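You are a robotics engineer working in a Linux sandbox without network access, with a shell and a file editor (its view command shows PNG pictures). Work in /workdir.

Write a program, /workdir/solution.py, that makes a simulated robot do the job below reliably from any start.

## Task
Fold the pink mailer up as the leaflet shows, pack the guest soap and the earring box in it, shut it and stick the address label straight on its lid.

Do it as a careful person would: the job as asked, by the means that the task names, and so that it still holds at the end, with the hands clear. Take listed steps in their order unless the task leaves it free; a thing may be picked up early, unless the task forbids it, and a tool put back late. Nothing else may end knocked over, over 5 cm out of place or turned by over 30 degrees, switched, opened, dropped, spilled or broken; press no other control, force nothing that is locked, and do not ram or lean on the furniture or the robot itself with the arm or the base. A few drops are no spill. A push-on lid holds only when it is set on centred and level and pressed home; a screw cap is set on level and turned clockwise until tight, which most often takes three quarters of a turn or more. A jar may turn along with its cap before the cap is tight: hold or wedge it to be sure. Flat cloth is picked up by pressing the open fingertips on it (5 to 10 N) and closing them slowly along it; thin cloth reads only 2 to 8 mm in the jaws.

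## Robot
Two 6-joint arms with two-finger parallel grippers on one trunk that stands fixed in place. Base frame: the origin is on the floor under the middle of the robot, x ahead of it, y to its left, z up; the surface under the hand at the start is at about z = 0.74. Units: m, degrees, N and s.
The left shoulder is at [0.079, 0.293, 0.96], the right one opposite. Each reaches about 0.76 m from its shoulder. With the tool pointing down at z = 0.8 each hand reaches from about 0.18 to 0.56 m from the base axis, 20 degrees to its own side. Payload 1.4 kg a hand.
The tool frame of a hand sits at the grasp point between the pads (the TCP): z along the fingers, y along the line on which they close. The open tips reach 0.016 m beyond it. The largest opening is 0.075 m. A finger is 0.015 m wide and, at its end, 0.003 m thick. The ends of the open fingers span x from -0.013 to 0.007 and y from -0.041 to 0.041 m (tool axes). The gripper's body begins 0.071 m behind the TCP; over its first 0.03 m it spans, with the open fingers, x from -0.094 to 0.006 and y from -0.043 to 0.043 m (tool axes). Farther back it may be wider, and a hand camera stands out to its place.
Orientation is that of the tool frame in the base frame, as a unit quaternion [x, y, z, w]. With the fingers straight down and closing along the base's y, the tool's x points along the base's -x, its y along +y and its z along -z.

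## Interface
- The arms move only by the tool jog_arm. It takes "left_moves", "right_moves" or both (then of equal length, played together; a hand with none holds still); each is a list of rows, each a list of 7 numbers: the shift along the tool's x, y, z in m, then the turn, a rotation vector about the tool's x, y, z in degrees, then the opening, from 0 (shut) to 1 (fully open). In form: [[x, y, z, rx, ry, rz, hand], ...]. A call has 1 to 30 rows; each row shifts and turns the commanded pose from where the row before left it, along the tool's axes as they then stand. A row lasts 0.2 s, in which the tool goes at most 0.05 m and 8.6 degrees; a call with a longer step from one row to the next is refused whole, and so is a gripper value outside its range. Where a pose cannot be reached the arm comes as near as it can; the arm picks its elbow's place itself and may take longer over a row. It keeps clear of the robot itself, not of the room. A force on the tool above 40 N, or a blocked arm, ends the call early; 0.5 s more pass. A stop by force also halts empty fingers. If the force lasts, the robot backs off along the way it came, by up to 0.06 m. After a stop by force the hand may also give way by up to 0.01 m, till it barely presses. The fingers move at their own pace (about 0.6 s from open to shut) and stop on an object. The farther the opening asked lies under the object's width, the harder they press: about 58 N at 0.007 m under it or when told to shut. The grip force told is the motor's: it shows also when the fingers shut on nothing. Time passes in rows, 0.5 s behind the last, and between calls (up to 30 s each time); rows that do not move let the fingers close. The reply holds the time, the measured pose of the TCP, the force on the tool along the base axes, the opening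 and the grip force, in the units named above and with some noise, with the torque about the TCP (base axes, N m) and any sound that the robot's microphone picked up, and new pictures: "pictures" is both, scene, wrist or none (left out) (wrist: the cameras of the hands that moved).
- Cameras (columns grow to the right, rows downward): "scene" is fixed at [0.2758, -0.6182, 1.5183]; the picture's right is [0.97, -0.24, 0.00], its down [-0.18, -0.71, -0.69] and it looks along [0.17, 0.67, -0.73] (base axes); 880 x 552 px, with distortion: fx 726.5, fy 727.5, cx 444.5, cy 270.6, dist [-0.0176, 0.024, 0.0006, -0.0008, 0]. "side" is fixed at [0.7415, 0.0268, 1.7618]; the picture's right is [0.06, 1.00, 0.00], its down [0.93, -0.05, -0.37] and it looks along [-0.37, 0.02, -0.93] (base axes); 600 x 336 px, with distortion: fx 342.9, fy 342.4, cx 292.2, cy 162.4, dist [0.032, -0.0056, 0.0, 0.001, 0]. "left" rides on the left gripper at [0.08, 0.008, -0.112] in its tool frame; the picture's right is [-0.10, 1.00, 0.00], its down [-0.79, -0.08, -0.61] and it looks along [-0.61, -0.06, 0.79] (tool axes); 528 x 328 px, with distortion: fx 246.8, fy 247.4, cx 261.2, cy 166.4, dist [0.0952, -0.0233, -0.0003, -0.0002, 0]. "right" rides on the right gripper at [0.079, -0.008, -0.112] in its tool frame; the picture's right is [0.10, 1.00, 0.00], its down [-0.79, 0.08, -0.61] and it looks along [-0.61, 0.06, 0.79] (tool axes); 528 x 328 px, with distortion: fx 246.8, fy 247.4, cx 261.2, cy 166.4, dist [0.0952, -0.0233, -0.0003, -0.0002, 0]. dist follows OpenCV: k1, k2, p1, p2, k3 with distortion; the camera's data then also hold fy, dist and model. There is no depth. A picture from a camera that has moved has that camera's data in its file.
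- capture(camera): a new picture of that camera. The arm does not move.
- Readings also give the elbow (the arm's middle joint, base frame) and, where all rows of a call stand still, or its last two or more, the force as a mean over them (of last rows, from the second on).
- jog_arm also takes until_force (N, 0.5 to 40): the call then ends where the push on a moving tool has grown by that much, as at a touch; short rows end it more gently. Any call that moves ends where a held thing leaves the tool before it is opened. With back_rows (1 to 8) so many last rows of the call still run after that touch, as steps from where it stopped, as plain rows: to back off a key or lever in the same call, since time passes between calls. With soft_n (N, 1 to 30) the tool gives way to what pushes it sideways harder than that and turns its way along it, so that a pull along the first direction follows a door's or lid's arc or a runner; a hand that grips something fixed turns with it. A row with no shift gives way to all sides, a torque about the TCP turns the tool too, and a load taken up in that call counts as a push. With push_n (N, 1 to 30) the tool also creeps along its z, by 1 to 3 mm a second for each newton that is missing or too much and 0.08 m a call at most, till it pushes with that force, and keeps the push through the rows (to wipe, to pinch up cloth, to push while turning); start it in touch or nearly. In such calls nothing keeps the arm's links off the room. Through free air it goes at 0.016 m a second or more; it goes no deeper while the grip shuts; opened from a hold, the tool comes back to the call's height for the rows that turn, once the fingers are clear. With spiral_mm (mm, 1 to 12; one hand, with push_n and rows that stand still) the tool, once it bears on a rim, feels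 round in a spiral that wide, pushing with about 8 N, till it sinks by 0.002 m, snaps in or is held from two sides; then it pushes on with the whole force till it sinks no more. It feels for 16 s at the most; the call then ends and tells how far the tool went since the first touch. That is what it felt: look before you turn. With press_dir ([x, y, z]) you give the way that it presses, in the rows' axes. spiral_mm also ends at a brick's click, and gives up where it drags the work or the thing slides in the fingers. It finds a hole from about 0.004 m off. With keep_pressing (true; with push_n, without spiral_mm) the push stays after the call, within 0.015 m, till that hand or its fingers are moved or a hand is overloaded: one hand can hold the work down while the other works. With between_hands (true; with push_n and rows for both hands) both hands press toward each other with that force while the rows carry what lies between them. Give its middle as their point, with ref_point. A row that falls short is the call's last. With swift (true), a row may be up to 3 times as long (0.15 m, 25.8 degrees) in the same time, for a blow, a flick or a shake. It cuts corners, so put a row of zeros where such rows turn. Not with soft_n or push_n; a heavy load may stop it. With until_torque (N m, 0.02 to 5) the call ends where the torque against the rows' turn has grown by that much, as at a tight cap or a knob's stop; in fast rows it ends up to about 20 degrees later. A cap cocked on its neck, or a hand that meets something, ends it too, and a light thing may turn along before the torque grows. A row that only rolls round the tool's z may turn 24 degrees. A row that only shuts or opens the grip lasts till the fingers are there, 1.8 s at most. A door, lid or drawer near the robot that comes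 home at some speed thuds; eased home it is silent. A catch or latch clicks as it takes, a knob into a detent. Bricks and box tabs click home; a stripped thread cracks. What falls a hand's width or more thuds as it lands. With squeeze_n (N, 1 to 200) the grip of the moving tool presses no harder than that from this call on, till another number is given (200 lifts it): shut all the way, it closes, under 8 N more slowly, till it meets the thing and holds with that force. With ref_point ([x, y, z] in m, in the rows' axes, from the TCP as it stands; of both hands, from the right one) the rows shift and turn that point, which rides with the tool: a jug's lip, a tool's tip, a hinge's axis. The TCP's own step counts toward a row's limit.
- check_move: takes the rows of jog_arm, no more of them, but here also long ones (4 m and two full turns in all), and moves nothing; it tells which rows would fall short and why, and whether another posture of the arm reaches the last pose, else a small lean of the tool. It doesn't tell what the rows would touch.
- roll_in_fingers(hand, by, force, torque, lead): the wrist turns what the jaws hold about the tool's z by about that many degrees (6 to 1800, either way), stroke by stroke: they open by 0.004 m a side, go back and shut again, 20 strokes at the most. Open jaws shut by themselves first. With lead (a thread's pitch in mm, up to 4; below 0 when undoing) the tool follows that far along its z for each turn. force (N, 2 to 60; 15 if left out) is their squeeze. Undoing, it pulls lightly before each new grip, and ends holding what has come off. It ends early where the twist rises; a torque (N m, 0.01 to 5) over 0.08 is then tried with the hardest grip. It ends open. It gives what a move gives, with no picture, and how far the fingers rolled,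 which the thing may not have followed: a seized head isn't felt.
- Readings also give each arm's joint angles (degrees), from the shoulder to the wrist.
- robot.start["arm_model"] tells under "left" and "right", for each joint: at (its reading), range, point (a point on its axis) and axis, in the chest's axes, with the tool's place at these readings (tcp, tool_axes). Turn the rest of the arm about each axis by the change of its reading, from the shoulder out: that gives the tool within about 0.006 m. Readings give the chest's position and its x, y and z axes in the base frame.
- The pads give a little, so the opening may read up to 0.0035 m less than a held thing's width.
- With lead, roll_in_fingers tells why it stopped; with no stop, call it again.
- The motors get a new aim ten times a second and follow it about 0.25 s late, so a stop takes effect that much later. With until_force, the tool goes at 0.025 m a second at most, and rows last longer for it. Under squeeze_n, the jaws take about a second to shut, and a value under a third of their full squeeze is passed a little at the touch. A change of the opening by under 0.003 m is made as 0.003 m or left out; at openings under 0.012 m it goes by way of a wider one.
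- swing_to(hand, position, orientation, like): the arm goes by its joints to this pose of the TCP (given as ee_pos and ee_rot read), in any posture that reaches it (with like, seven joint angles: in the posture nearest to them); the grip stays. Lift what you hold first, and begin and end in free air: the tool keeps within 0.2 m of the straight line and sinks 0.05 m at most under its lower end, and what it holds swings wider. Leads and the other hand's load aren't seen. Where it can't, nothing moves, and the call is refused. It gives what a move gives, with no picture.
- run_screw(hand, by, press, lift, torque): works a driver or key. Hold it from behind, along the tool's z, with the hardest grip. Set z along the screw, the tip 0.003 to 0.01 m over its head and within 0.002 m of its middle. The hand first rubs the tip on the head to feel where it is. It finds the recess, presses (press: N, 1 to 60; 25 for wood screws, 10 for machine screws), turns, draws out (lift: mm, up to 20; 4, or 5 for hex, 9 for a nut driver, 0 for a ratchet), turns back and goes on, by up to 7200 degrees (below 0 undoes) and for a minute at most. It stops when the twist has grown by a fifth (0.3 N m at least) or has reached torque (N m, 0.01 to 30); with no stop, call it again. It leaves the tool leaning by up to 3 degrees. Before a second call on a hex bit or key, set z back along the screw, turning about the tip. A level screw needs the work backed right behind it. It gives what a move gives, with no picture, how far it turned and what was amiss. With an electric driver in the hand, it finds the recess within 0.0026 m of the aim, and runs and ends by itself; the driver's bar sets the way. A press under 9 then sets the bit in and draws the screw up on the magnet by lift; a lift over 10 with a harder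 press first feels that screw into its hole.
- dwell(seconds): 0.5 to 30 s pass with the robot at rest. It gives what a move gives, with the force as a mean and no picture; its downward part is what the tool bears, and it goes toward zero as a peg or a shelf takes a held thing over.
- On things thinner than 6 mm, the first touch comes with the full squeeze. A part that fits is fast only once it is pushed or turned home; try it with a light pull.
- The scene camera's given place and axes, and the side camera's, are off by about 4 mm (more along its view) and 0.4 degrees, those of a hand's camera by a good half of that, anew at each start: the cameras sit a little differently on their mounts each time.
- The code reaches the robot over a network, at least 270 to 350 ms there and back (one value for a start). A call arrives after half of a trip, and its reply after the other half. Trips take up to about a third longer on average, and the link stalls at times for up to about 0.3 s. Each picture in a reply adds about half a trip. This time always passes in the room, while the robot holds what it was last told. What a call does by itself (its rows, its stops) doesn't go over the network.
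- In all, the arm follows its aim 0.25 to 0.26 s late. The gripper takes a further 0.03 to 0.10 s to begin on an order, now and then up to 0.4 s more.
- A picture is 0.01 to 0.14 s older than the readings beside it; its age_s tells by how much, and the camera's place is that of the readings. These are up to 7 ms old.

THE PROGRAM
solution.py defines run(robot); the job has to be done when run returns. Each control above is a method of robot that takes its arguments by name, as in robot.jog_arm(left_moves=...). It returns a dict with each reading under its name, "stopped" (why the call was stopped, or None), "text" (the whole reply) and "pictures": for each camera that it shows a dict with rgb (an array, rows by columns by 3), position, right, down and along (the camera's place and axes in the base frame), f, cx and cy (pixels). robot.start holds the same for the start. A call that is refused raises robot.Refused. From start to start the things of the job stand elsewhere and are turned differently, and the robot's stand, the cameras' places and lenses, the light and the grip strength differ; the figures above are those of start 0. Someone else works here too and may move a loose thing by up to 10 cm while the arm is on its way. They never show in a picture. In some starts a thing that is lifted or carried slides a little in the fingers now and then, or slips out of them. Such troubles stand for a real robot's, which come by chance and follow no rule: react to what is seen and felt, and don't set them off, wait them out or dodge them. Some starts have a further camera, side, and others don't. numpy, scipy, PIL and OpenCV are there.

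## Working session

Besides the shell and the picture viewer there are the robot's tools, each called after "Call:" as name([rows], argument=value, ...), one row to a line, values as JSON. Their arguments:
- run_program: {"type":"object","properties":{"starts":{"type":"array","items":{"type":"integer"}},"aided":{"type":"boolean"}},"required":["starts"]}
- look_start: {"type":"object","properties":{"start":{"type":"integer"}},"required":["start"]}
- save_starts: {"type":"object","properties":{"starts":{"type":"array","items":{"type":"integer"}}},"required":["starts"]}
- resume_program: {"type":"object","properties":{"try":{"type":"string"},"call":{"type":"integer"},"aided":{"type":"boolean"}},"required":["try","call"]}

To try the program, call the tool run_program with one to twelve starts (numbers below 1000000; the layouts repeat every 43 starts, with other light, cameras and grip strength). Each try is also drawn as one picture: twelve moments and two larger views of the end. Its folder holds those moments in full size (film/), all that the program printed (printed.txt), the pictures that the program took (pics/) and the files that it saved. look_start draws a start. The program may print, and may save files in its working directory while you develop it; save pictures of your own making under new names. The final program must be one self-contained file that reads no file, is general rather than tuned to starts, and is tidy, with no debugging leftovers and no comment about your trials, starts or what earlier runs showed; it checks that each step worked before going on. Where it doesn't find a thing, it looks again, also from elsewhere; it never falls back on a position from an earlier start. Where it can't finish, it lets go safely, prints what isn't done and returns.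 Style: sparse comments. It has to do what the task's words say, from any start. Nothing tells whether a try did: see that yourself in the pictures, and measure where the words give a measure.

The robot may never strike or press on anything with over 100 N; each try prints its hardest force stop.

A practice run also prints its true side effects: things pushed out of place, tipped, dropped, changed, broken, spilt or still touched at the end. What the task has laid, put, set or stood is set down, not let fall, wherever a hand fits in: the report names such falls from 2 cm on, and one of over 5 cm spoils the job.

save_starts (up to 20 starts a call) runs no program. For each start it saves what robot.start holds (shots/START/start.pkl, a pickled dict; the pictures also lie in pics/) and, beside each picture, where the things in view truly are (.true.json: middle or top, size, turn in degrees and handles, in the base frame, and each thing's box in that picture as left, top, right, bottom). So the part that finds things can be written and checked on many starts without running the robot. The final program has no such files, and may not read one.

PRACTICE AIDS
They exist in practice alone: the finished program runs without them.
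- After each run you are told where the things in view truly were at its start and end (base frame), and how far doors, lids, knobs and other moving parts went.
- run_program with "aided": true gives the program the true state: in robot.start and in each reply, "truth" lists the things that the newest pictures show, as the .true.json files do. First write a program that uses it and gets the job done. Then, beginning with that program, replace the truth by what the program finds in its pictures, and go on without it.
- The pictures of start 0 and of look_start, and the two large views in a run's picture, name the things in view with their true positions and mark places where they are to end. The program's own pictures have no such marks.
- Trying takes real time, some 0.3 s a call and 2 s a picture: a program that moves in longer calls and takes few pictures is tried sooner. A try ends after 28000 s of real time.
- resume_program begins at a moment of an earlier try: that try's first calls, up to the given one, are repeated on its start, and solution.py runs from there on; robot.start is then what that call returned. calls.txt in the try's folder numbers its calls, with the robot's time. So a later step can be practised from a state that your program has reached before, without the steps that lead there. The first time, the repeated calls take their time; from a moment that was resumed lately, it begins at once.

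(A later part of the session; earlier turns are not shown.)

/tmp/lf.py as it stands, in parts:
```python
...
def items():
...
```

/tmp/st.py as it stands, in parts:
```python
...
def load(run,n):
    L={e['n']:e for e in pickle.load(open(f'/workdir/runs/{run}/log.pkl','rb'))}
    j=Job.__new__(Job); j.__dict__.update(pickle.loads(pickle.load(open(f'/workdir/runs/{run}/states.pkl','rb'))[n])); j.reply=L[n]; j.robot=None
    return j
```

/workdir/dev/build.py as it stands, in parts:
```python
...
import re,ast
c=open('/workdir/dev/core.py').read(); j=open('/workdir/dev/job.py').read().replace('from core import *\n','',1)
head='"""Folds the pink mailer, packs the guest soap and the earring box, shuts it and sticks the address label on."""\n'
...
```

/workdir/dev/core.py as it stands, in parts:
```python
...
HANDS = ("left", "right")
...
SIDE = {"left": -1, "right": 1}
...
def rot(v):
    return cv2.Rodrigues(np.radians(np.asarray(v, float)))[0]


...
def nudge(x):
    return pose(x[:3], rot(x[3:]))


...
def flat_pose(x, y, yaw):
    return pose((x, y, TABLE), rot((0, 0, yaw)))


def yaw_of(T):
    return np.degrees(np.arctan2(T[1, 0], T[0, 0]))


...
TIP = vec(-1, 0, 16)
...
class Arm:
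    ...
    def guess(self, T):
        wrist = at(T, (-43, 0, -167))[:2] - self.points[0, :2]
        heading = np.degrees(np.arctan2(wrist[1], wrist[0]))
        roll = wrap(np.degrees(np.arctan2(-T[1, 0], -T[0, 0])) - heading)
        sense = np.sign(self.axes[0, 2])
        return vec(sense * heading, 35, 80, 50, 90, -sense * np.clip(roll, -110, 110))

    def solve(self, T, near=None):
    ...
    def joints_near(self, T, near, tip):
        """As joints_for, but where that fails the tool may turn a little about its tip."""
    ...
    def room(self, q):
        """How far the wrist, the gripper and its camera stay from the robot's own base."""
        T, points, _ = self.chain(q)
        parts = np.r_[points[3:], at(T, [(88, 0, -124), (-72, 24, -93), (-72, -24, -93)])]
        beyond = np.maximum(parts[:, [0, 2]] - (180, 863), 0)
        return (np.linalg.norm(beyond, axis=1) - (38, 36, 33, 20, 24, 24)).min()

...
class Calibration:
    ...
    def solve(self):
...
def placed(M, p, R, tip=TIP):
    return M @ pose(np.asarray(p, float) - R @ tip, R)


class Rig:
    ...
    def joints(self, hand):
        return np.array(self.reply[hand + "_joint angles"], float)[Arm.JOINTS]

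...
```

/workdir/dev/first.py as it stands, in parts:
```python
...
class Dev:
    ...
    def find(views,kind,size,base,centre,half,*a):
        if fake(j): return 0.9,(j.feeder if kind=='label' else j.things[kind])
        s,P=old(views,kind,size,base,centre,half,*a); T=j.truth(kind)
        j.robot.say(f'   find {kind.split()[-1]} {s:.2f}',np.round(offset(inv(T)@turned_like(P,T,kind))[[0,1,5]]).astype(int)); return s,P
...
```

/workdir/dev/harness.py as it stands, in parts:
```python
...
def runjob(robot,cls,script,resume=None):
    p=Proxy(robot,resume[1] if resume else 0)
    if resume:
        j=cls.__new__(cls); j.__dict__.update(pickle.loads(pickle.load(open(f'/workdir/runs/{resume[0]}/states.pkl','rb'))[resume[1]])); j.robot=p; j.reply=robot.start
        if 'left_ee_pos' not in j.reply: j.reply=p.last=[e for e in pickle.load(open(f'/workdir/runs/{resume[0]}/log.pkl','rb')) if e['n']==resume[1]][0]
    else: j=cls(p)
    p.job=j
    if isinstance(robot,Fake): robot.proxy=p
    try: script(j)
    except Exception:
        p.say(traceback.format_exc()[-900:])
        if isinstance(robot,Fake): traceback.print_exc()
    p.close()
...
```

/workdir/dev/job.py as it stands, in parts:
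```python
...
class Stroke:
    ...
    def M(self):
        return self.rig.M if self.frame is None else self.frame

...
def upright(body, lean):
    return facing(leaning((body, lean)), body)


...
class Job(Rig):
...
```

```bash
cd /workdir; sed -n '/def fold_front_ear/,/^    def [a-eg-z]/p' dev/job.py; sed -n '/^class Rig/,/def view/p' dev/core.py; python3 - <<'E'
import pickle,numpy as np
np.set_printoptions(suppress=True,precision=1,linewidth=200)
L=pickle.load(open('/workdir/runs/072_start345/log.pkl','rb'))
for e in L:
    if e['n'] in (26,91,105): print(e['n'],e['text'][:900]); print(np.array(e['kw']['right_moves'])*[1000,1000,1000,1,1,1,1][:7] if e['n']==105 else '')
E
```

```text
    def fold_front_ear(self, hand):
        s = SIDE[hand]
        if self.angles[OTHER[hand] + " front ear"] > 45:
            pin = self.pin(OTHER[hand], (-s * 48, 20), 17, lean=27, above=22)
        else:
            # The fingers' taper keeps the wall from leaning in, where its ear would catch on the side flap.
            pin = self.pin(OTHER[hand], (-s * 55, 12), 0, lean=32, tilt=0, above=30, down=False)
            pin.to((-s * 55, 12, 10), step=10).to((-s * 55, -34, 10)).to((-s * 55, -34, CARD)).to(force=-17 * Z, rows=2)
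        self.rock(False)
        self.watch(pin, self.aside(hand))
        lean = max(0.0, 58 * cos(self.angles["front"]))
        key = lambda x, y, z, tilt, gap: ((s * x, y, z), rot(X * tilt) @ upright(-s * X, 28), gap)
        way = [key(120, -97 - lean, 17, 12, 0), key(128, -78, 16, 14, 0), key(134, -56, 16, 18, 0), key(130, -36, 17, 18, 0),
               key(118, -22, 22, 14, 42 + lean), key(97, -16, 26, 6, 42 + lean / 2), key(75, -22, 28, 0, 35),
               key(62, -34, 28, 0, 22)]
        stroke = Stroke(self, hand, way[0][1], Y).arrive(way[0][0])
        for k in way[1:]:
            stroke.to(*k)
        self.run(stroke)
        # The pinch turns the mailer a little, so the pinning fingertip has to be able to slip.
        pin.stay()
        self.run(stroke.wait(1).to(*key(58, -48, 28, 0, 4)).wait(1), pin.to(force=-8 * Z))
        self.angles[hand + " front ear"] = 92
        for p, R, gap in way[:3:-1]:
            stroke.to(p, R, gap + 3, step=18)
        pin.stay()
        self.run(stroke.by(Z * 65, step=30), pin.to(force=-14 * Z, rows=2))

    def take_back_ear(self, hand, angle, spot, lean):
class Rig:
    def __init__(self, robot):
        self.robot = robot
        self.reply = robot.start
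        axes = Rotation.from_matrix(np.array(self.reply["chest axes"]).T).as_matrix()
        chest = pose(1000 * np.array(self.reply["chest position"]), axes)
        self.arms = {h: Arm(self.reply["arm_model"][h], chest) for h in HANDS}
        self.aim = {h: self.reading(h) for h in HANDS}
        self.gap = {h: OPEN for h in HANDS}
        self.adrift = set()
        self.clicks = 0
        self.tints = {}
        self.floor = dict.fromkeys(HANDS, 0.0)

    def reading(self, hand):
        return pose(1000 * np.array(self.reply[hand + "_ee_pos"]),
                    Rotation.from_quat(self.reply[hand + "_ee_rot"]).as_matrix())

    def joints(self, hand):
        return np.array(self.reply[hand + "_joint angles"], float)[Arm.JOINTS]

    def width(self, hand):
        return 1000 * self.reply[hand + "_width"]

    def tool(self, hand):
        return self.arms[hand].truly(self.joints(hand), self.reading(hand))

    def command(self, hand, T, force=(0, 0, 0), tip=TIP, moment=(0, 0, 0)):
        arm = self.arms[hand]
        q = arm.joints_near(T, self.joints(hand), tip)
        lead = arm.strain(q, force, tip, moment)
        while abs(lead).max() > 0.5 and arm.room(q + lead) < 3:
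            lead *= 0.85
        return arm.forward(q + lead)

    def reaches(self, hand, *poses, room=5, margin=3, elbow=0):
        arm = self.arms[hand]
        try:
            for T in poses:
                q = arm.joints_for(T, margin=margin)
                arm.solve(pose(8 * unit(T[:3, 3] - arm.points[1])) @ T, q)
                if arm.room(q) < room or not elbow < q[2] < 148:
                    return False
        except Unreachable:
            return False
        return True

    def balls(self, hand, T):
        return self.arms[hand].hull(self.arms[hand].joints_near(T, self.arms[hand].guess(T), TIP))

    def apart(self, left, right):
        """The clearance between the arms with their tools at these poses."""
        (a, ra), (b, rb) = self.balls("left", left), self.balls("right", right)
        return (np.linalg.norm(a[:, None] - b, axis=2) - ra[:, None] - rb).min()

    def eased(self, hand, T, most=40):
        """T, with the fingers leaning away from or toward the shoulder as far as is needed to reach it."""
        tip = at(T, TIP)
        outward = unit((tip - self.arms[hand].points[0]) * (1, 1, 0))
        for lean in sorted(range(-most, most + 1, 4), key=lambda a: abs(a - 1)):
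            leant = about(tip, np.cross(outward, Z) * lean) @ T
            if self.reaches(hand, leant):
                return leant
        raise Unreachable("a place is out of reach")

    def plumb(self, hand, T):
        """T, eased so that the tip is under the wrist, where a drag on it neither lifts it nor digs it in."""
        arm, T = self.arms[hand], self.eased(hand, T)
        tip = at(T, TIP)
        link, outward = tip - arm.chain(arm.solve(T))[1][3], unit((tip - arm.points[0]) * (1, 1, 0))
        return self.eased(hand, about(tip, np.cross(Z, outward) * np.degrees(np.arctan2(link @ outward, -link[2]))) @ T)

    def play(self, paths, gaps=None, rest=0, pictures="none", load=None, **options):
        """Runs rows of commanded poses. With a load named, they end where it leaves the fingers."""
        gaps = gaps or {}
        paths = {h: list(paths.get(h) or [self.aim[h]]) for h in HANDS if h in paths or h in gaps}
        count = max(len(p) for p in [*paths.values(), *map(np.atleast_1d, gaps.values())]) + rest
        pad = lambda items: list(items) + [items[-1]] * (count - len(items))
        paths = {h: pad(p) for h, p in paths.items()}
        gaps = {h: pad(np.atleast_1d(gaps.get(h, self.gap[h]))) for h in paths}
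        done = 0
        while done < count:
            part, rows = {}, {}
            for h, path in paths.items():
                part[h] = [self.aim[h]]
                for T in path[done:done + 30]:
                    d = offset(inv(part[h][-1]) @ T)
                    share = min(1, 49 / (np.linalg.norm(d[:3]) + 1e-9), 8.5 / (np.linalg.norm(d[3:]) + 1e-9))
                    part[h].append(part[h][-1] @ nudge(share * d))
                steps = [offset(inv(a) @ b) / (1000, 1000, 1000, 1, 1, 1) for a, b in zip(part[h], part[h][1:])]
                rows[h + "_moves"] = [[*map(float, s), float(np.clip(g / OPEN, 0, 1))]
                                      for s, g in zip(steps, gaps[h][done:])]
            row = min(count - done, 30)
            try:
                self.reply = self.robot.jog_arm(**rows, pictures=pictures if done + row == count else "none", **options)
            except self.robot.Refused as refusal:
                raise Blocked(str(refusal))
            self.clicks += "click" in str(self.reply.get("heard", ""))
            why = self.reply["stopped"] or "".join(str(v) for k, v in self.reply.items() if "out of reach" in k)
            named = re.search(r"row (\d+)", why)
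            row = min(row, int(named.group(1))) if named else row
            done += row
            for h in paths:
                self.gap[h] = gaps[h][done - 1]
                self.aim[h] = self.reading(h) if why else part[h][row]
            if why:
                self.adrift |= set(HANDS)
                if "left the tool" not in why:
                    raise Blocked(why)
                if load:
                    raise Trouble(f"the {load} slipped out of the fingers")

    def settle(self):
        """After a stop the commanded pose is known only roughly; a swing in free air sets it anew."""
        for hand in sorted(self.adrift):
            T = self.aim[hand]
            try:
                self.reply = self.robot.swing_to(
                    hand=hand, position=list(T[:3, 3] / 1000), like=list(self.reply[hand + "_joint angles"]),
                    orientation=list(Rotation.from_matrix(T[:3, :3]).as_quat()))
            except self.robot.Refused:
                continue
            self.adrift.discard(hand)

    def line(self, hand, commands, step=35.0, turn=8.0, start=None):
        path, last = [], self.aim[hand] if start is None else start
        for T in commands:
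            d = offset(inv(last) @ T)
            n = max(1, int(np.ceil(max(np.linalg.norm(d[:3]) / step, np.linalg.norm(d[3:]) / turn) - 1e-6)))
            path += [blend(last, T, (i + 1) / n) for i in range(n)]
            last = T
        return path

    def route(self, hand, poses, step=35.0, turn=8.0, start=None):
        return self.line(hand, [self.command(hand, T) for T in poses], step, turn, start)

    def swing(self, hand, T, start=None):
        """Rows to T on which the tool goes straight and the wrist rolls the way that its range allows."""
        arm = self.arms[hand]
        start = self.aim[hand] if start is None else start
        a, b = arm.solve(start, self.joints(hand)), arm.joints_for(T)
        end = arm.forward(b)
        for n in range(1, 80):
            d = offset(inv(start) @ end)
            if n < max(np.linalg.norm(d[:3]) / 45, np.linalg.norm(d[3:]) / 8.3):
                continue
            path = [start] + [arm.forward(a + (b - a) * (i + 1) / n) for i in range(n)]
            for i, P in enumerate(path[1:]):
                P[2, 3] = max(P[2, 3], start[2, 3] + (end[2, 3] - start[2, 3]) * (i + 1) / n - 3)
            steps = np.array([offset(inv(p) @ q) for p, q in zip(path, path[1:])])
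            if np.linalg.norm(steps[:, :3], axis=1).max() < 48 and np.linalg.norm(steps[:, 3:], axis=1).max() < 8.5:
                return path[1:]
        raise Unreachable("no way to a pose")

    def rise(self, hand, height, step=30.0):
        lack = height - at(self.tool(hand), TIP)[2]
        if lack < 8:
            return []
        try:
            return self.route(hand, [self.eased(hand, pose(Z * lack) @ self.tool(hand))], step)
        except Unreachable:
            return self.line(hand, [pose(Z * lack) @ self.reading(hand)], step)

    def cross(self, hand, T, height, step=30.0, start=None):
        """Rows across at a clear height and down to T."""
        above = self.eased(hand, pose(Z * max(0, height - at(T, TIP)[2])) @ T)
        path = self.swing(hand, above, start)
        return path if np.allclose(above, T) else path + self.route(hand, [T], step, start=path[-1])

    def view(self, camera):
26 clock: 74.9
left_ee_pos: [0.3237, 0.2322, 0.9241]
left_ee_rot: [0.55, 0.808, -0.088, 0.19]
left_contact_force: [0.7, -1.1, 0.2]
left_mean force: [3.41, -0.62, 1.0]
left_moment: [-0.01, -0.03, -0.01]
left_width: 0.0
left_grasp_force: 38.7
left_joint angles: [10.9, -8.7, 0.0, 125.3, 46.7, 72.2, -54.9]
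left_elbow: [0.0409, 0.304, 1.2209]
right_ee_pos: [0.3121, -0.1848, 0.9187]
right_ee_rot: [-0.523, 0.837, 0.102, 0.127]
right_contact_force: [-2.0, -0.4, -1.4]
right_mean force: [-0.33, 0.14, -1.06]
right_moment: [-0.04, -0.05, 0.01]
right_width: 0.0
right_grasp_force: 38.8
right_joint angles: [22.0, -1.7, 0.0, 119.6, 49.5, 76.1, -40.5]
right_elbow: [0.0711, -0.295, 1.224]
left joints allow a turn about the tool's z of: [60.0, -190.0]
right joints allow a turn about the tool's z of: [170.0, -80.0]
chest position: [0.0001, 0.0, 0.9601]
chest axes: [[1.0, 0.0, 0.0], [0.0, 1.0, 0.0], [0.0, 0.0, 

91 clock: 298.7
left_ee_pos: [0.3841, 0.0951, 0.7654]
left_ee_rot: [0.789, 0.559, -0.131, 0.219]
left_contact_force: [-1.4, 0.5, 8.2]
left_moment: [0.09, 0.07, 0.04]
left_width: 0.0
left_grasp_force: 38.0
left_joint angles: [27.7, 30.1, 0.0, 121.7, 11.3, 65.2, -78.0]
left_elbow: [0.195, 0.2288, 1.1879]
right_ee_pos: [0.2214, -0.0463, 0.8035]
right_ee_rot: [-0.622, 0.757, 0.02, 0.201]
right_contact_force: [0.5, -5.1, 12.6]
right_moment: [0.11, 0.69, 0.19]
right_width: 0.0006
right_grasp_force: 3.1
right_joint angles: [63.9, 11.2, 0.0, 138.0, 8.7, 97.3, -16.3]
right_elbow: [0.091, -0.2362, 1.2188]
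right joints allow a turn about the tool's z of: [130.0, 0.0]
chest position: [0.0, 0.0, 0.9601]
chest axes: [[1.0, 0.0, 0.0001], [0.0, 1.0, 0.0], [-0.0001, 0.0, 1.0]]
stops so far: 2, the hardest at 50 N
stopped in row 8 (right hand): the force on the tool passed its limit at 50 N (the readings are

105 clock: 327.8
left_ee_pos: [0.3897, 0.0937, 0.765]
left_ee_rot: [0.799, 0.545, -0.134, 0.215]
left_contact_force: [-1.6, 1.6, 8.4]
left_moment: [0.03, 0.05, -0.07]
left_width: 0.0
left_grasp_force: 37.8
left_joint angles: [27.4, 31.4, 0.0, 119.4, 13.6, 64.8, -80.5]
left_elbow: [0.2, 0.2281, 1.1852]
right_ee_pos: [0.2288, -0.0372, 0.8007]
right_ee_rot: [-0.602, 0.771, 0.018, 0.208]
right_contact_force: [2.4, -1.4, -1.8]
right_moment: [0.05, 0.11, 0.04]
right_width: 0.0003
right_grasp_force: 1.4
right_joint angles: [63.6, 13.7, 0.0, 135.8, 7.8, 98.3, -14.0]
right_elbow: [0.0971, -0.2259, 1.2162]
right joints allow a turn about the tool's z of: [130.0, -20.0]
chest position: [0.0, 0.0, 0.9601]
chest axes: [[1.0, 0.0, 0.0002], [0.0, 1.0, 0.0], [-0.0002, 0.0, 1.0]]
stops so far: 4, the hardest at 86 N
stopped in row 8 (right hand): the force on the tool passed its limit at 86 N (the readings a
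[[-16.4  23.9  31.9   3.    0.4  -3.5   0. ]
 [-15.1  29.9  26.7   3.   -0.8  -3.2   0. ]
 [-12.   34.9  23.3   2.8  -1.9  -2.9   0. ]
 [ -8.8  38.4  16.7   2.4  -2.9  -2.5   0. ]
 [  8.8   4.8  21.    0.    0.    0.    0. ]
 [  8.8   4.8  21.    0.    0.    0.    0. ]
 [  8.8   4.8  21.    0.    0.    0.    0. ]
 [  4.9  -8.5   0.6   0.8   0.   -0.4   0. ]
 [  5.   -8.4   0.8   0.8   0.   -0.4   0. ]
 [  4.1  -9.8   1.3   1.7   0.   -0.9   0. ]
 [  4.2  -9.7   1.6   1.7   0.   -0.9   0. ]
 [ -0.4  -9.4   3.1  -0.1  -0.    0.1   0. ]
 [ -0.4  -9.4   3.   -0.1  -0.    0.1   0. ]
 [ -3.7   1.5   1.2  -1.2  -0.    0.6   0. ]
 [ -3.9   1.5   1.   -1.2  -0.    0.6   0.2]
 [ -4.    1.5   0.7  -1.2  -0.    0.6   0.4]
 [ -6.9  -3.1   0.8  -2.5  -0.1   1.3   0.6]
 [ -7.   -3.    0.7  -2.5  -0.1   1.3   0.6]
 [ -7.1  -2.9   0.6  -2.5  -0.1   1.3   0.6]
 [-10.9   0.1   2.1  -2.7  -0.1   1.4   0.6]
 [-10.8   0.2   2.3  -2.7  -0.1   1.4   0.5]
 [ -5.8   2.5   2.7   0.1   0.   -0.    0.5]
 [ -5.8   2.5   2.7   0.1   0.   -0.    0.4]
 [ -0.    0.   -0.    0.    0.    0.    0.3]]
```

```bash
cd /workdir; sed -n '/^class Arm/,/^class Calibration/p' dev/core.py; python3 - <<'E'
import sys,pickle; sys.path.insert(0,'/workdir/dev')
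from first import *
d='/workdir/runs/072_start345'
L=pickle.load(open(d+'/log.pkl','rb')); S=pickle.load(open(d+'/states.pkl','rb'))
for i,e in enumerate(L):
    if e['n'] in (26,91,105,112):
        print(e['n'],e['text'][e['text'].find('stops so'):][:600])
        j=Job.__new__(Job); j.__dict__.update(pickle.loads(S[e['n']-1])); j.reply=L[i-1]
        T=j.aim['right']; arm=j.arms['right']; q=j.joints('right'); print(j.M[:2,3],yaw_of(j.M),j.edge,j.work[:2,3] if j.work is not None else 0)
        for r in e['kw']['right_moves'][:14]:
            T=T@nudge(np.array(r[:6])*(1000,1000,1000,1,1,1))
            q=arm.joints_near(T,q,TIP); print('  ',T[:3,3],q,round(arm.room(q),1))
E
ls runs/072_start345/film runs/072_start345/pics | head -40
```

```text
class Arm:
    JOINTS = [0, 1, 3, 4, 5, 6]
    STIFFNESS = vec(270, 400, 300, 17, 14, 9)

    def __init__(self, model, chest):
        pick = lambda key: np.array(model[key], float)[self.JOINTS]
        self.home, self.limits = pick("at"), pick("range")
        self.points = at(chest, 1000 * pick("point"))
        self.axes = np.array([chest[:3, :3] @ unit(a) for a in pick("axis")])
        axes = Rotation.from_matrix(np.array(model["tool_axes"]).T).as_matrix()
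        self.tool = chest @ pose(1000 * np.array(model["tcp"]), axes)
        self.error = np.zeros(6)
        self.mount = np.eye(4)

    def chain(self, q):
        T, points, axes = np.eye(4), [], []
        for p, a, turn in zip(self.points, self.axes, q - self.home):
            points.append(at(T, p))
            axes.append(T[:3, :3] @ a)
            T = T @ about(p, a * turn)
        return T @ self.tool, np.array(points), np.array(axes)

    def forward(self, q):
        return self.chain(q)[0]

    def guess(self, T):
        wrist = at(T, (-43, 0, -167))[:2] - self.points[0, :2]
        heading = np.degrees(np.arctan2(wrist[1], wrist[0]))
        roll = wrap(np.degrees(np.arctan2(-T[1, 0], -T[0, 0])) - heading)
        sense = np.sign(self.axes[0, 2])
        return vec(sense * heading, 35, 80, 50, 90, -sense * np.clip(roll, -110, 110))

    def solve(self, T, near=None):
        for q in ([] if near is None else [near]) + [self.guess(T)]:
            for _ in range(30):
                C, points, axes = self.chain(q)
                e = np.r_[T[:3, 3] - C[:3, 3], 3 * rotvec(T[:3, :3] @ C[:3, :3].T)]
                if e @ e < 0.003:
                    return q
                J = np.c_[np.radians(np.cross(axes, C[:3, 3] - points)), 3 * axes].T
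                dq = np.linalg.solve(J.T @ J + 0.002 * np.eye(6), J.T @ e)
                q = np.clip(q + dq * min(1, 25 / abs(dq).max()), self.limits[:, 0] - 6, self.limits[:, 1] + 6)
        raise Unreachable("a pose is out of reach")

    def joints_for(self, T, near=None, margin=0.5):
        """The joint readings at which the tool truly is at T."""
        q = self.solve(T, near) - self.error
        if (q < self.limits[:, 0] + margin).any() or (q > self.limits[:, 1] - margin).any():
            raise Unreachable("a pose lies beyond a joint's range")
        return q

    def joints_near(self, T, near, tip):
        """As joints_for, but where that fails the tool may turn a little about its tip."""
        def miss(q):
            C = self.forward(q + self.error)
            return np.r_[at(C, tip) - at(T, tip), 0.3 * rotvec(C[:3, :3] @ T[:3, :3].T)]

        try:
            return self.joints_for(T, near)
        except Unreachable:
            low, high = self.limits[:, 0] + (1, 1, 20, 1, 1, 1), self.limits[:, 1] - 1
            fit = least_squares(miss, np.clip(near, low, high), bounds=(low, high), max_nfev=25)
            if np.linalg.norm(fit.fun) > 4.5:
                raise
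            return fit.x

    def room(self, q):
        """How far the wrist, the gripper and its camera stay from the robot's own base."""
        T, points, _ = self.chain(q)
        parts = np.r_[points[3:], at(T, [(88, 0, -124), (-72, 24, -93), (-72, -24, -93)])]
        beyond = np.maximum(parts[:, [0, 2]] - (180, 863), 0)
        return (np.linalg.norm(beyond, axis=1) - (38, 36, 33, 20, 24, 24)).min()

    def hull(self, q):
        """Balls (centres, radii) that cover the hand and the forearm."""
        T, points, _ = self.chain(q)
        hand = np.array([(-1, 0, 12, 6), (-12, 0, -20, 18), (-18, 0, -55, 28), (-55, 0, -60, 24), (88, 0, -124, 20),
                         (40, 0, -124, 10), (-43, 0, -120, 33), *((x, y, -93, 24) for x in (-16, -72) for y in (-24, 24))])
        links = [a + s * (b - a) for a, b in zip(points[2:], points[3:]) for s in (0.25, 0.5, 0.75, 1)]
        return np.r_[at(T, hand[:, :3]), links], np.r_[hand[:, 3], [37] * len(links)]

    def strain(self, q, force, tip, moment):
        """How far the soft joints' aim has to lead for the tool's tip to exert that force and moment."""
        T, points, axes = self.chain(q + self.error)
        return np.degrees((np.cross(axes, at(T, tip) - points) @ force / 1000 + axes @ moment) / self.STIFFNESS)

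    def truly(self, q, reading):
        return self.forward(q + self.error) @ inv(self.forward(q)) @ reading


class Calibration:
26 stops so far: 1
stopped in row 13 (right hand): the arm was blocked; the commanded pose is now the measured one
[352.   38.7] -85.18128547107254 197.0 [355.  60.]
   [538.  -60.9 792.6] [ 24.8  74.6  29.2  73.8  79.4 -62.6] 312.3
   [537.5 -61.2 816.4] [ 24.8  69.5  34.2  72.3  79.3 -62.6] 312.4
   [536.9 -61.5 840.2] [ 24.8  65.3  37.1  71.8  79.2 -62.7] 313.9
   [536.4 -61.8 864. ] [ 24.8  61.7  38.7  71.9  79.1 -62.8] 317.0
   [515.5 -76.7 887. ] [ 24.   52.9  49.8  69.8  78.7 -59.7] 310.7
   [489.6 -93.3 906.2] [ 23.3  44.1  60.8  67.6  78.2 -56.6] 298.5
   [ 459.3 -110.9  920.8] [ 22.6  35.3  71.9  65.5  77.8 -53.5] 274.2
   [ 425.1 -129.3  930.3] [ 21.9  26.5  82.9  63.3  77.3 -50.4] 247.2
   [ 388.  -147.9  934.2] [ 21.2  17.7  94.   61.2  76.8 -47.3] 218.2
   [ 348.6 -166.2  932.3] [ 20.5   8.8 105.   59.   76.4 -44.2] 188.0
   [ 307.8 -183.8  924.3] [ 19.8   0.  116.1  56.9  75.9 -41.1] 158.1
   [ 307.8 -183.9  924.3] [ 19.8   0.  116.1  56.9  75.9 -41.1] 158.1
   [ 307.8 -183.9  924.3] [ 19.8   0.  116.1  56.9  75.9 -41.1] 158.1
91 stops so far: 2, the hardest at 50 N
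stopped in row 8 (right hand): the force on the tool passed its limit at 50 N (the readings are from after the stop) (hand on the robot's body); the commanded pose is now the measured one
[347.7  73.8] -104.9630151757591 197.0 [355.  60.]
   [ 296.7 -118.7  899.5] [ 34.8   4.2 118.1  46.6  82.4 -30.5] 133.7
   [278.  -86.7 877.9] [ 43.6   5.5 122.4  38.2  87.  -25.8] 105.0
   [253.3 -58.1 856.4] [ 52.5   7.  127.1  29.3  91.6 -21.1] 72.0
   [223.4 -34.  837.9] [ 61.3   8.4 131.6  20.6  96.2 -16.4] 41.6
   [223.3 -34.  814.5] [ 61.3  12.2 134.   14.4  96.2 -16.4] 17.5
   [223.3 -34.1 791.2] [ 61.3  16.6 135.9   8.1  96.2 -16.4] -6.6
   [223.3 -34.1 767.9] [ 61.3  21.5 137.2   1.9  96.2 -16.4] -17.1
   [229.8 -38.8 767.4] [ 60.   21.4 137.7   1.2  96.2 -17.9] -11.5
   [236.3 -43.6 766.9] [ 58.7  21.3 138.2   0.5  96.1 -19.4] -5.9
   [242.8 -48.3 766.4] [ 57.4  21.3 138.7  -0.3  95.9 -20.9] -0.2
   [251.8 -54.  766. ] [ 56.2  21.4 139.4  -1.8  97.  -22.9] 6.4
   [260.8 -59.8 765.5] [ 55.1  21.6 140.1  -3.5  98.1 -24.9] 13.1
   [270.7 -60.8 765.8] [ 53.1  22.2 139.   -3.2  97.1 -26.6] 23.0
   [280.6 -61.7 766.1] [ 51.3  22.8 137.9  -2.8  96.1 -28.1] 32.9
105 stops so far: 4, the hardest at 86 N
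stopped in row 8 (right hand): the force on the tool passed its limit at 86 N (the readings are from after the stop) (hand on the robot's body); the commanded pose is now the measured one
[355.2  71.6] -108.2389187456842 197.0 [355.  60.]
   [ 301.5 -117.5  899.4] [ 34.5   5.3 116.9  46.8  82.7 -30. ] 135.6
   [283.7 -85.1 877.7] [ 43.3   6.8 121.   38.5  87.6 -24.7] 106.5
   [259.8 -55.6 856.2] [ 52.    8.5 125.4  29.7  92.6 -19.3] 72.9
   [230.6 -30.4 837.7] [ 60.8  10.1 129.6  21.1  97.6 -14. ] 41.4
   [230.6 -30.4 814.4] [ 60.8  13.8 132.   15.1  97.6 -14. ] 17.4
   [230.6 -30.4 791.1] [ 60.8  18.  133.8   9.   97.6 -14. ] -6.6
   [230.5 -30.5 767.8] [ 60.8  22.8 135.1   3.   97.6 -14. ] -16.8
   [237.6 -37.3 767.2] [ 59.4  22.5 136.    1.9  97.8 -15.7] -11.0
   [244.6 -44.1 766.5] [ 58.   22.3 137.    0.8  97.9 -17.5] -5.3
   [253.3 -50.3 766.1] [ 57.   22.4 137.7  -0.6  99.1 -19.4] 1.0
   [261.9 -56.6 765.7] [ 55.8  22.5 138.5  -2.2 100.2 -21.4] 7.4
   [271.7 -58.1 766. ] [ 53.9  23.  137.6  -2.1  99.2 -23.1] 17.2
   [281.5 -59.7 766.2] [ 52.   23.5 136.6  -1.9  98.2 -24.7] 27.0
   [281.3 -55.5 766.1] [ 51.8  24.  135.4  -0.7  97.  -24.2] 28.3
112 stops so far: 4, the hardest at 86 N
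[359.7  71.4] -110.09944850186866 197.0 [355.  60.]
   [ 305.7 -117.7  899.3] [ 34.    6.2 116.   47.   82.8 -30. ] 137.5
   [287.5 -84.  877.6] [ 43.1   7.8 120.   38.8  88.1 -24.1] 107.9
   [262.9 -53.1 856.1] [ 52.1   9.6 124.2  30.1  93.4 -18.1] 73.3
   [232.6 -26.4 837.7] [ 61.1  11.3 128.3  21.6  98.6 -12.1] 41.2
   [232.6 -26.4 814.4] [ 61.1  14.9 130.6  15.7  98.6 -12.1] 17.2
   [232.6 -26.5 791.1] [ 61.1  19.  132.4   9.7  98.6 -12.1] -6.9
   [232.5 -26.5 767.8] [ 61.1  23.6 133.6   3.8  98.6 -12.1] -18.6
   [239.4 -33.6 767.2] [ 59.8  23.4 134.7   2.8  98.9 -13.8] -13.0
   [246.2 -40.6 766.5] [ 58.4  23.1 135.6   1.7  99.1 -15.5] -7.5
   [254.6 -47.2 766.2] [ 57.4  23.1 136.5   0.3 100.3 -17.4] -1.4
   [263.1 -53.7 765.8] [ 56.3  23.2 137.3  -1.3 101.4 -19.4] 4.8
   [272.8 -55.5 766.1] [ 54.3  23.6 136.5  -1.2 100.4 -21.1] 14.5
   [282.5 -57.4 766.3] [ 52.4  24.1 135.6  -1.1  99.4 -22.7] 24.2
   [282.4 -53.2 766.1] [ 52.2  24.5 134.4   0.   98.2 -22.2] 25.7
runs/072_start345/film:
00_0s.png
01_20s.png
02_60s.png
03_86s.png
04_130s.png
05_169s.png
06_274s.png
07_347s.png
08_489s.png
09_605s.png
10_796s.png
11_860s.png

runs/072_start345/pics:
000_left.json
000_left.png
000_right.json
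000_right.png
000_scene.json
000_scene.png
000_side.json
000_side.png
001_left.json
001_left.png
001_right.json
001_right.png
002_left.json
002_left.png
002_right.json
002_right.png
004_left.json
004_left.png
004_right.json
004_right.png
005_left.json
005_left.png
005_right.json
005_right.png
007_left.json
```

```bash
cd /workdir; python3 dev/show.py 072_start345 62-85 | cut -c1-170; cat > /tmp/room.py <<'E'
import sys,pickle,glob; sys.path.insert(0,'/workdir/dev')
from first import *
for d in sorted(sum([glob.glob(f'/workdir/runs/{a}*') for a in sys.argv[1:]],[])):
    try: L=pickle.load(open(d+'/log.pkl','rb')); S=pickle.load(open(d+'/states.pkl','rb'))
    except Exception: continue
    out={}
    for i,e in enumerate(L):
        if not i or 'kw' not in e or e['n']-1 not in S: continue
        j=Job.__new__(Job); j.__dict__.update(pickle.loads(S[e['n']-1])); j.reply=L[i-1]
        for h in HANDS:
            if h+'_moves' not in e['kw'] or h+'_joint angles' not in j.reply: continue
            T=j.aim[h]; arm=j.arms[h]; q=j.joints(h)
            for r in e['kw'][h+'_moves']:
                T=T@nudge(np.array(r[:6])*(1000,1000,1000,1,1,1))
                if T[0,3]>340: continue
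                try: q=arm.solve(T,q)
                except Unreachable: continue
                k=e['tag'].split(':')[0]+h[0]; r=arm.room(q)
                if r<2.5: out[k]=min(out.get(k,9),round(r))
    print(d[-12:],out,[e['tag'] for e in L if "robot's body" in e.get('text','')],flush=True)
E
export OMP_NUM_THREADS=1; (python3 /tmp/room.py 072 066 & python3 /tmp/room.py 069 067 065; wait) | sort | cut -c1-200; grep -l "robot's body" runs/06*/printed.txt runs/07*/printed.txt
```

```text
== 072_start345

62 185s watch:259 l[-200 -41 164] F[-1 1 1] w0 r[24 86 12] F[3 -3 18] w0 M(11,10,-3,t26)  | see 0.93 0.0s [-4  4  0]
63 189s fold_front:439 l[-40 -39 32] F[-1 -2 2] w75 M(15,5,-3,t26) RW=2
64 193s watch:259 r[28 19 9] F[1 0 24] w0 M(13,1,-4) F=45
66 197s locate:244 l[-43 -46 27] F[0 -2 -1] w75 r[28 20 9] F[2 0 24] w0 M(13,1,-4)  | see 0.55 0.4s [-2  2  0]
69 201s fold_front:449 l[-39 -16 51] F[-5 -6 2] w31 r[29 18 8] F[1 4 24] w0 M(11,7,-6) F=113 RW=0 | see 0.87 0.1s [-2  0  0]
72 205s fold_front:457 l[-38 -5 34] F[-1 -9 12] w25 r[29 20 9] F[2 1 21] w0 M(13,5,-3) F=145 LFE=-23 RFE=-23
73 207s fold_front:460 l[-38 -5 34] F[3 -6 8] w25 M(13,5,-3) LFE=-26 RFE=-26
74 209s fold_front:460 l[-39 -5 33] F[2 -8 12] w25 M(13,5,-3) F=147 LFE=-28 RFE=-28
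75 211s fold_front:460 l[-39 -4 32] F[3 -9 11] w25 M(13,5,-4) F=149 LFE=-34 RFE=-34
76 213s fold_front:460 l[-40 -3 30] F[5 -10 11] w25 M(12,5,-4) F=151 LFE=-43 RFE=-43
77 242s fold_front:465 l[-40 -1 30] F[4 -6 8] w25 r[28 21 10] F[1 1 20] w0 M(12,6,-4) LFE=-46 RFE=-46
78 244s let_up:384 l[-34 -68 86] F[1 2 -2] w24 r[28 21 10] F[1 1 20] w0 M(12,6,-4) F=90 LFE=-25 RFE=-25
79 248s retreat:309 M(16,11,-4,t26)  | seeF 0.94 0.9s [ 0  0 -1]
80 253s watch:259 l[-197 -60 165] F[-1 -2 1] w0 r[55 -35 9] F[5 -1 26] w0 M(10,3,-4) B=24 F=88 | see 0.87 0.0s [ 0 -2  0]
81 260s fold_front_ear:506 l[-60 -44 28] F[-2 -3 1] w22 M(13,8,-4) F=86 LFE=152
82 262s fold_front_ear:509 l[-55 -49 27] F[-3 -1 0] w8 r[56 -29 10] F[1 0 14] w0 M(12,8,-4) F=88 LFE=172
83 266s fold_front_ear:514 l[-112 -45 80] F[1 -1 -2] w46 r[57 -29 10] F[2 -1 22] w0 M(12,8,-4) F=83 LFE=93
84 269s retreat:309 M(10,7,-7,t25)  | seeF 0.93 0.6s [0 1 0] LFE:1/93
85 274s watch:259 l[-189 -71 165] F[0 4 0] w0 r[56 -34 8] F[6 0 27] w0 M(9,3,-3)  | see 0.83 0.0s [ 0 -2 -1] LFE:-1/93
/067_start58 {} []
/067_start73 {} []
065_start218 {} []
066_start259 {} []
066_start260 {'fold_front_earr': -6, 'retreatr': -5} ['fold_front_ear:497']
066_start261 {} []
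066_start266 {} []
066_start267 {} []
066_start268 {} []
066_start272 {'fold_front_earr': 0} []
066_start274 {} []
066_start276 {} []
066_start281 {} []
066_start288 {'fold_front_earr': -5} []
066_start292 {} []
067_start110 {} []
067_start274 {} []
067_start276 {} []
067_start292 {} []
069_start348 {} []
069_start349 {} []
069_start350 {} []
069_start351 {} []
069_start354 {} []
069_start355 {} []
069_start356 {} []
069_start357 {} []
069_start358 {'fold_front_earr': -8} []
069_start361 {} []
069_start363 {} []
069_start365 {} []
072_start345 {'fold_front_earr': -20} ['fold_front_ear:506', 'fold_front_ear:506', 'fold_front_ear:506']
072_start346 {} []
072_start352 {'fold_front_earr': 0} []
072_start366 {'fold_front_earr': 2} []
072_start367 {} []
072_start368 {} []
072_start369 {} []
072_start370 {} []
072_start372 {} []
072_start373 {} []
072_start375 {} []
072_start399 {} []
runs/062_start217/printed.txt
```

```bash
cd /workdir; sed -n '/def square/,/^    def [a-r]/p' dev/job.py | head -40; sed -n '/def astray/,/^    def [b-z]/p' dev/job.py | head; python3 - <<'E'
import sys,pickle; sys.path.insert(0,'/workdir/dev')
from first import *
d='/workdir/runs/072_start345'
L=pickle.load(open(d+'/log.pkl','rb')); S=pickle.load(open(d+'/states.pkl','rb'))
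j=Job.__new__(Job); j.__dict__.update(pickle.loads(S[90])); j.reply=[e for e in L if e['n']==90][0]
print(j.arms['right'].error)
for tilt in (12,5,0):
 for x,y in ((345,10),(355,60),(370,60),(355,110)):
  o=[]
  for yaw in (-105,-97,-90,-83):
    for hand,s in SIDE.items():
        arm=j.arms[hand]; M=flat_pose(x,y,yaw); T=placed(M,(s*120,-99,17),rot(X*tilt)@upright(-s*X,28))
        try: q=arm.joints_near(T,arm.guess(T),TIP); o.append(f'{hand[0]}{arm.room(q):.0f}')
        except Unreachable: o.append('--')
    o.append('|')
  print(tilt,x,y,*o)
E
```

```text
    def square(self):
        hand = "right" if self.angles["right back ear"] > 70 else "left"
        stroke, _ = self.take_back_ear(hand, self.angles["back"], (34, 31), 0)
        self.haul(self.work, stroke)
        self.run(stroke.to(gap=36).wait(1).by(vec(0, -10, 55), step=25))

    def turn_back(self, stroke, by, steps=10, force=3):
        T = about(vec(0, 51.5, CARD / 2), X * by / steps)
        for _ in range(steps):
            stroke.to(at(T, stroke.p), T[:3, :3] @ stroke.R, force=-force * Z)

    def trim_back(self, stroke):
        """Leaves the lid leaning back a little, so that its wings stay clear of the side flaps."""
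        for _ in range(4):
            lack = 85.5 - self.angles["back"] - np.clip(self.angles["lid"], -2, 5)
            if abs(lack) < 1.3:
                return
            self.turn_back(stroke, np.clip(1.2 * lack, -8, 15), 2, 14)
            self.angles["back"] += np.clip(lack, -6, 12)
            self.watch(stroke.wait(1))

    def raise_back(self, hand):
    def astray(self, goal, shift, turn):
        d = inv(self.M) @ goal
        return np.linalg.norm(d[:2, 3]) > shift or abs(yaw_of(d)) > turn

    def haul(self, goal, *strokes):
[ 2.6 -2.2  2.7 -5.5  0.1  1.6]
12 345 10 l29 r-20 | l12 r-9 | l2 r2 | l-0 r15 |
12 355 60 l41 r-17 | l23 r2 | l10 r13 | l2 r27 |
12 370 60 l56 r-3 | l37 r16 | l23 r28 | l12 r41 |
12 355 110 l43 r-15 | l25 r3 | l12 r15 | l2 r28 |
5 345 10 l44 r-20 | l27 r7 | l15 r18 | l8 r32 |
5 355 60 l56 r-8 | l38 r18 | l25 r29 | l15 r43 |
5 370 60 l71 r6 | l52 r32 | l38 r44 | l27 r57 |
5 355 110 l58 r-6 | l40 r19 | l27 r31 | l16 r44 |
0 345 10 l55 r-14 | l38 r18 | l25 r30 | l16 r43 |
0 355 60 l67 r-2 | l49 r29 | l36 r41 | l25 r54 |
0 370 60 l81 r13 | l63 r44 | l50 r55 | l38 r69 |
0 355 110 l69 r0 | l51 r31 | l38 r42 | l27 r56 |
```

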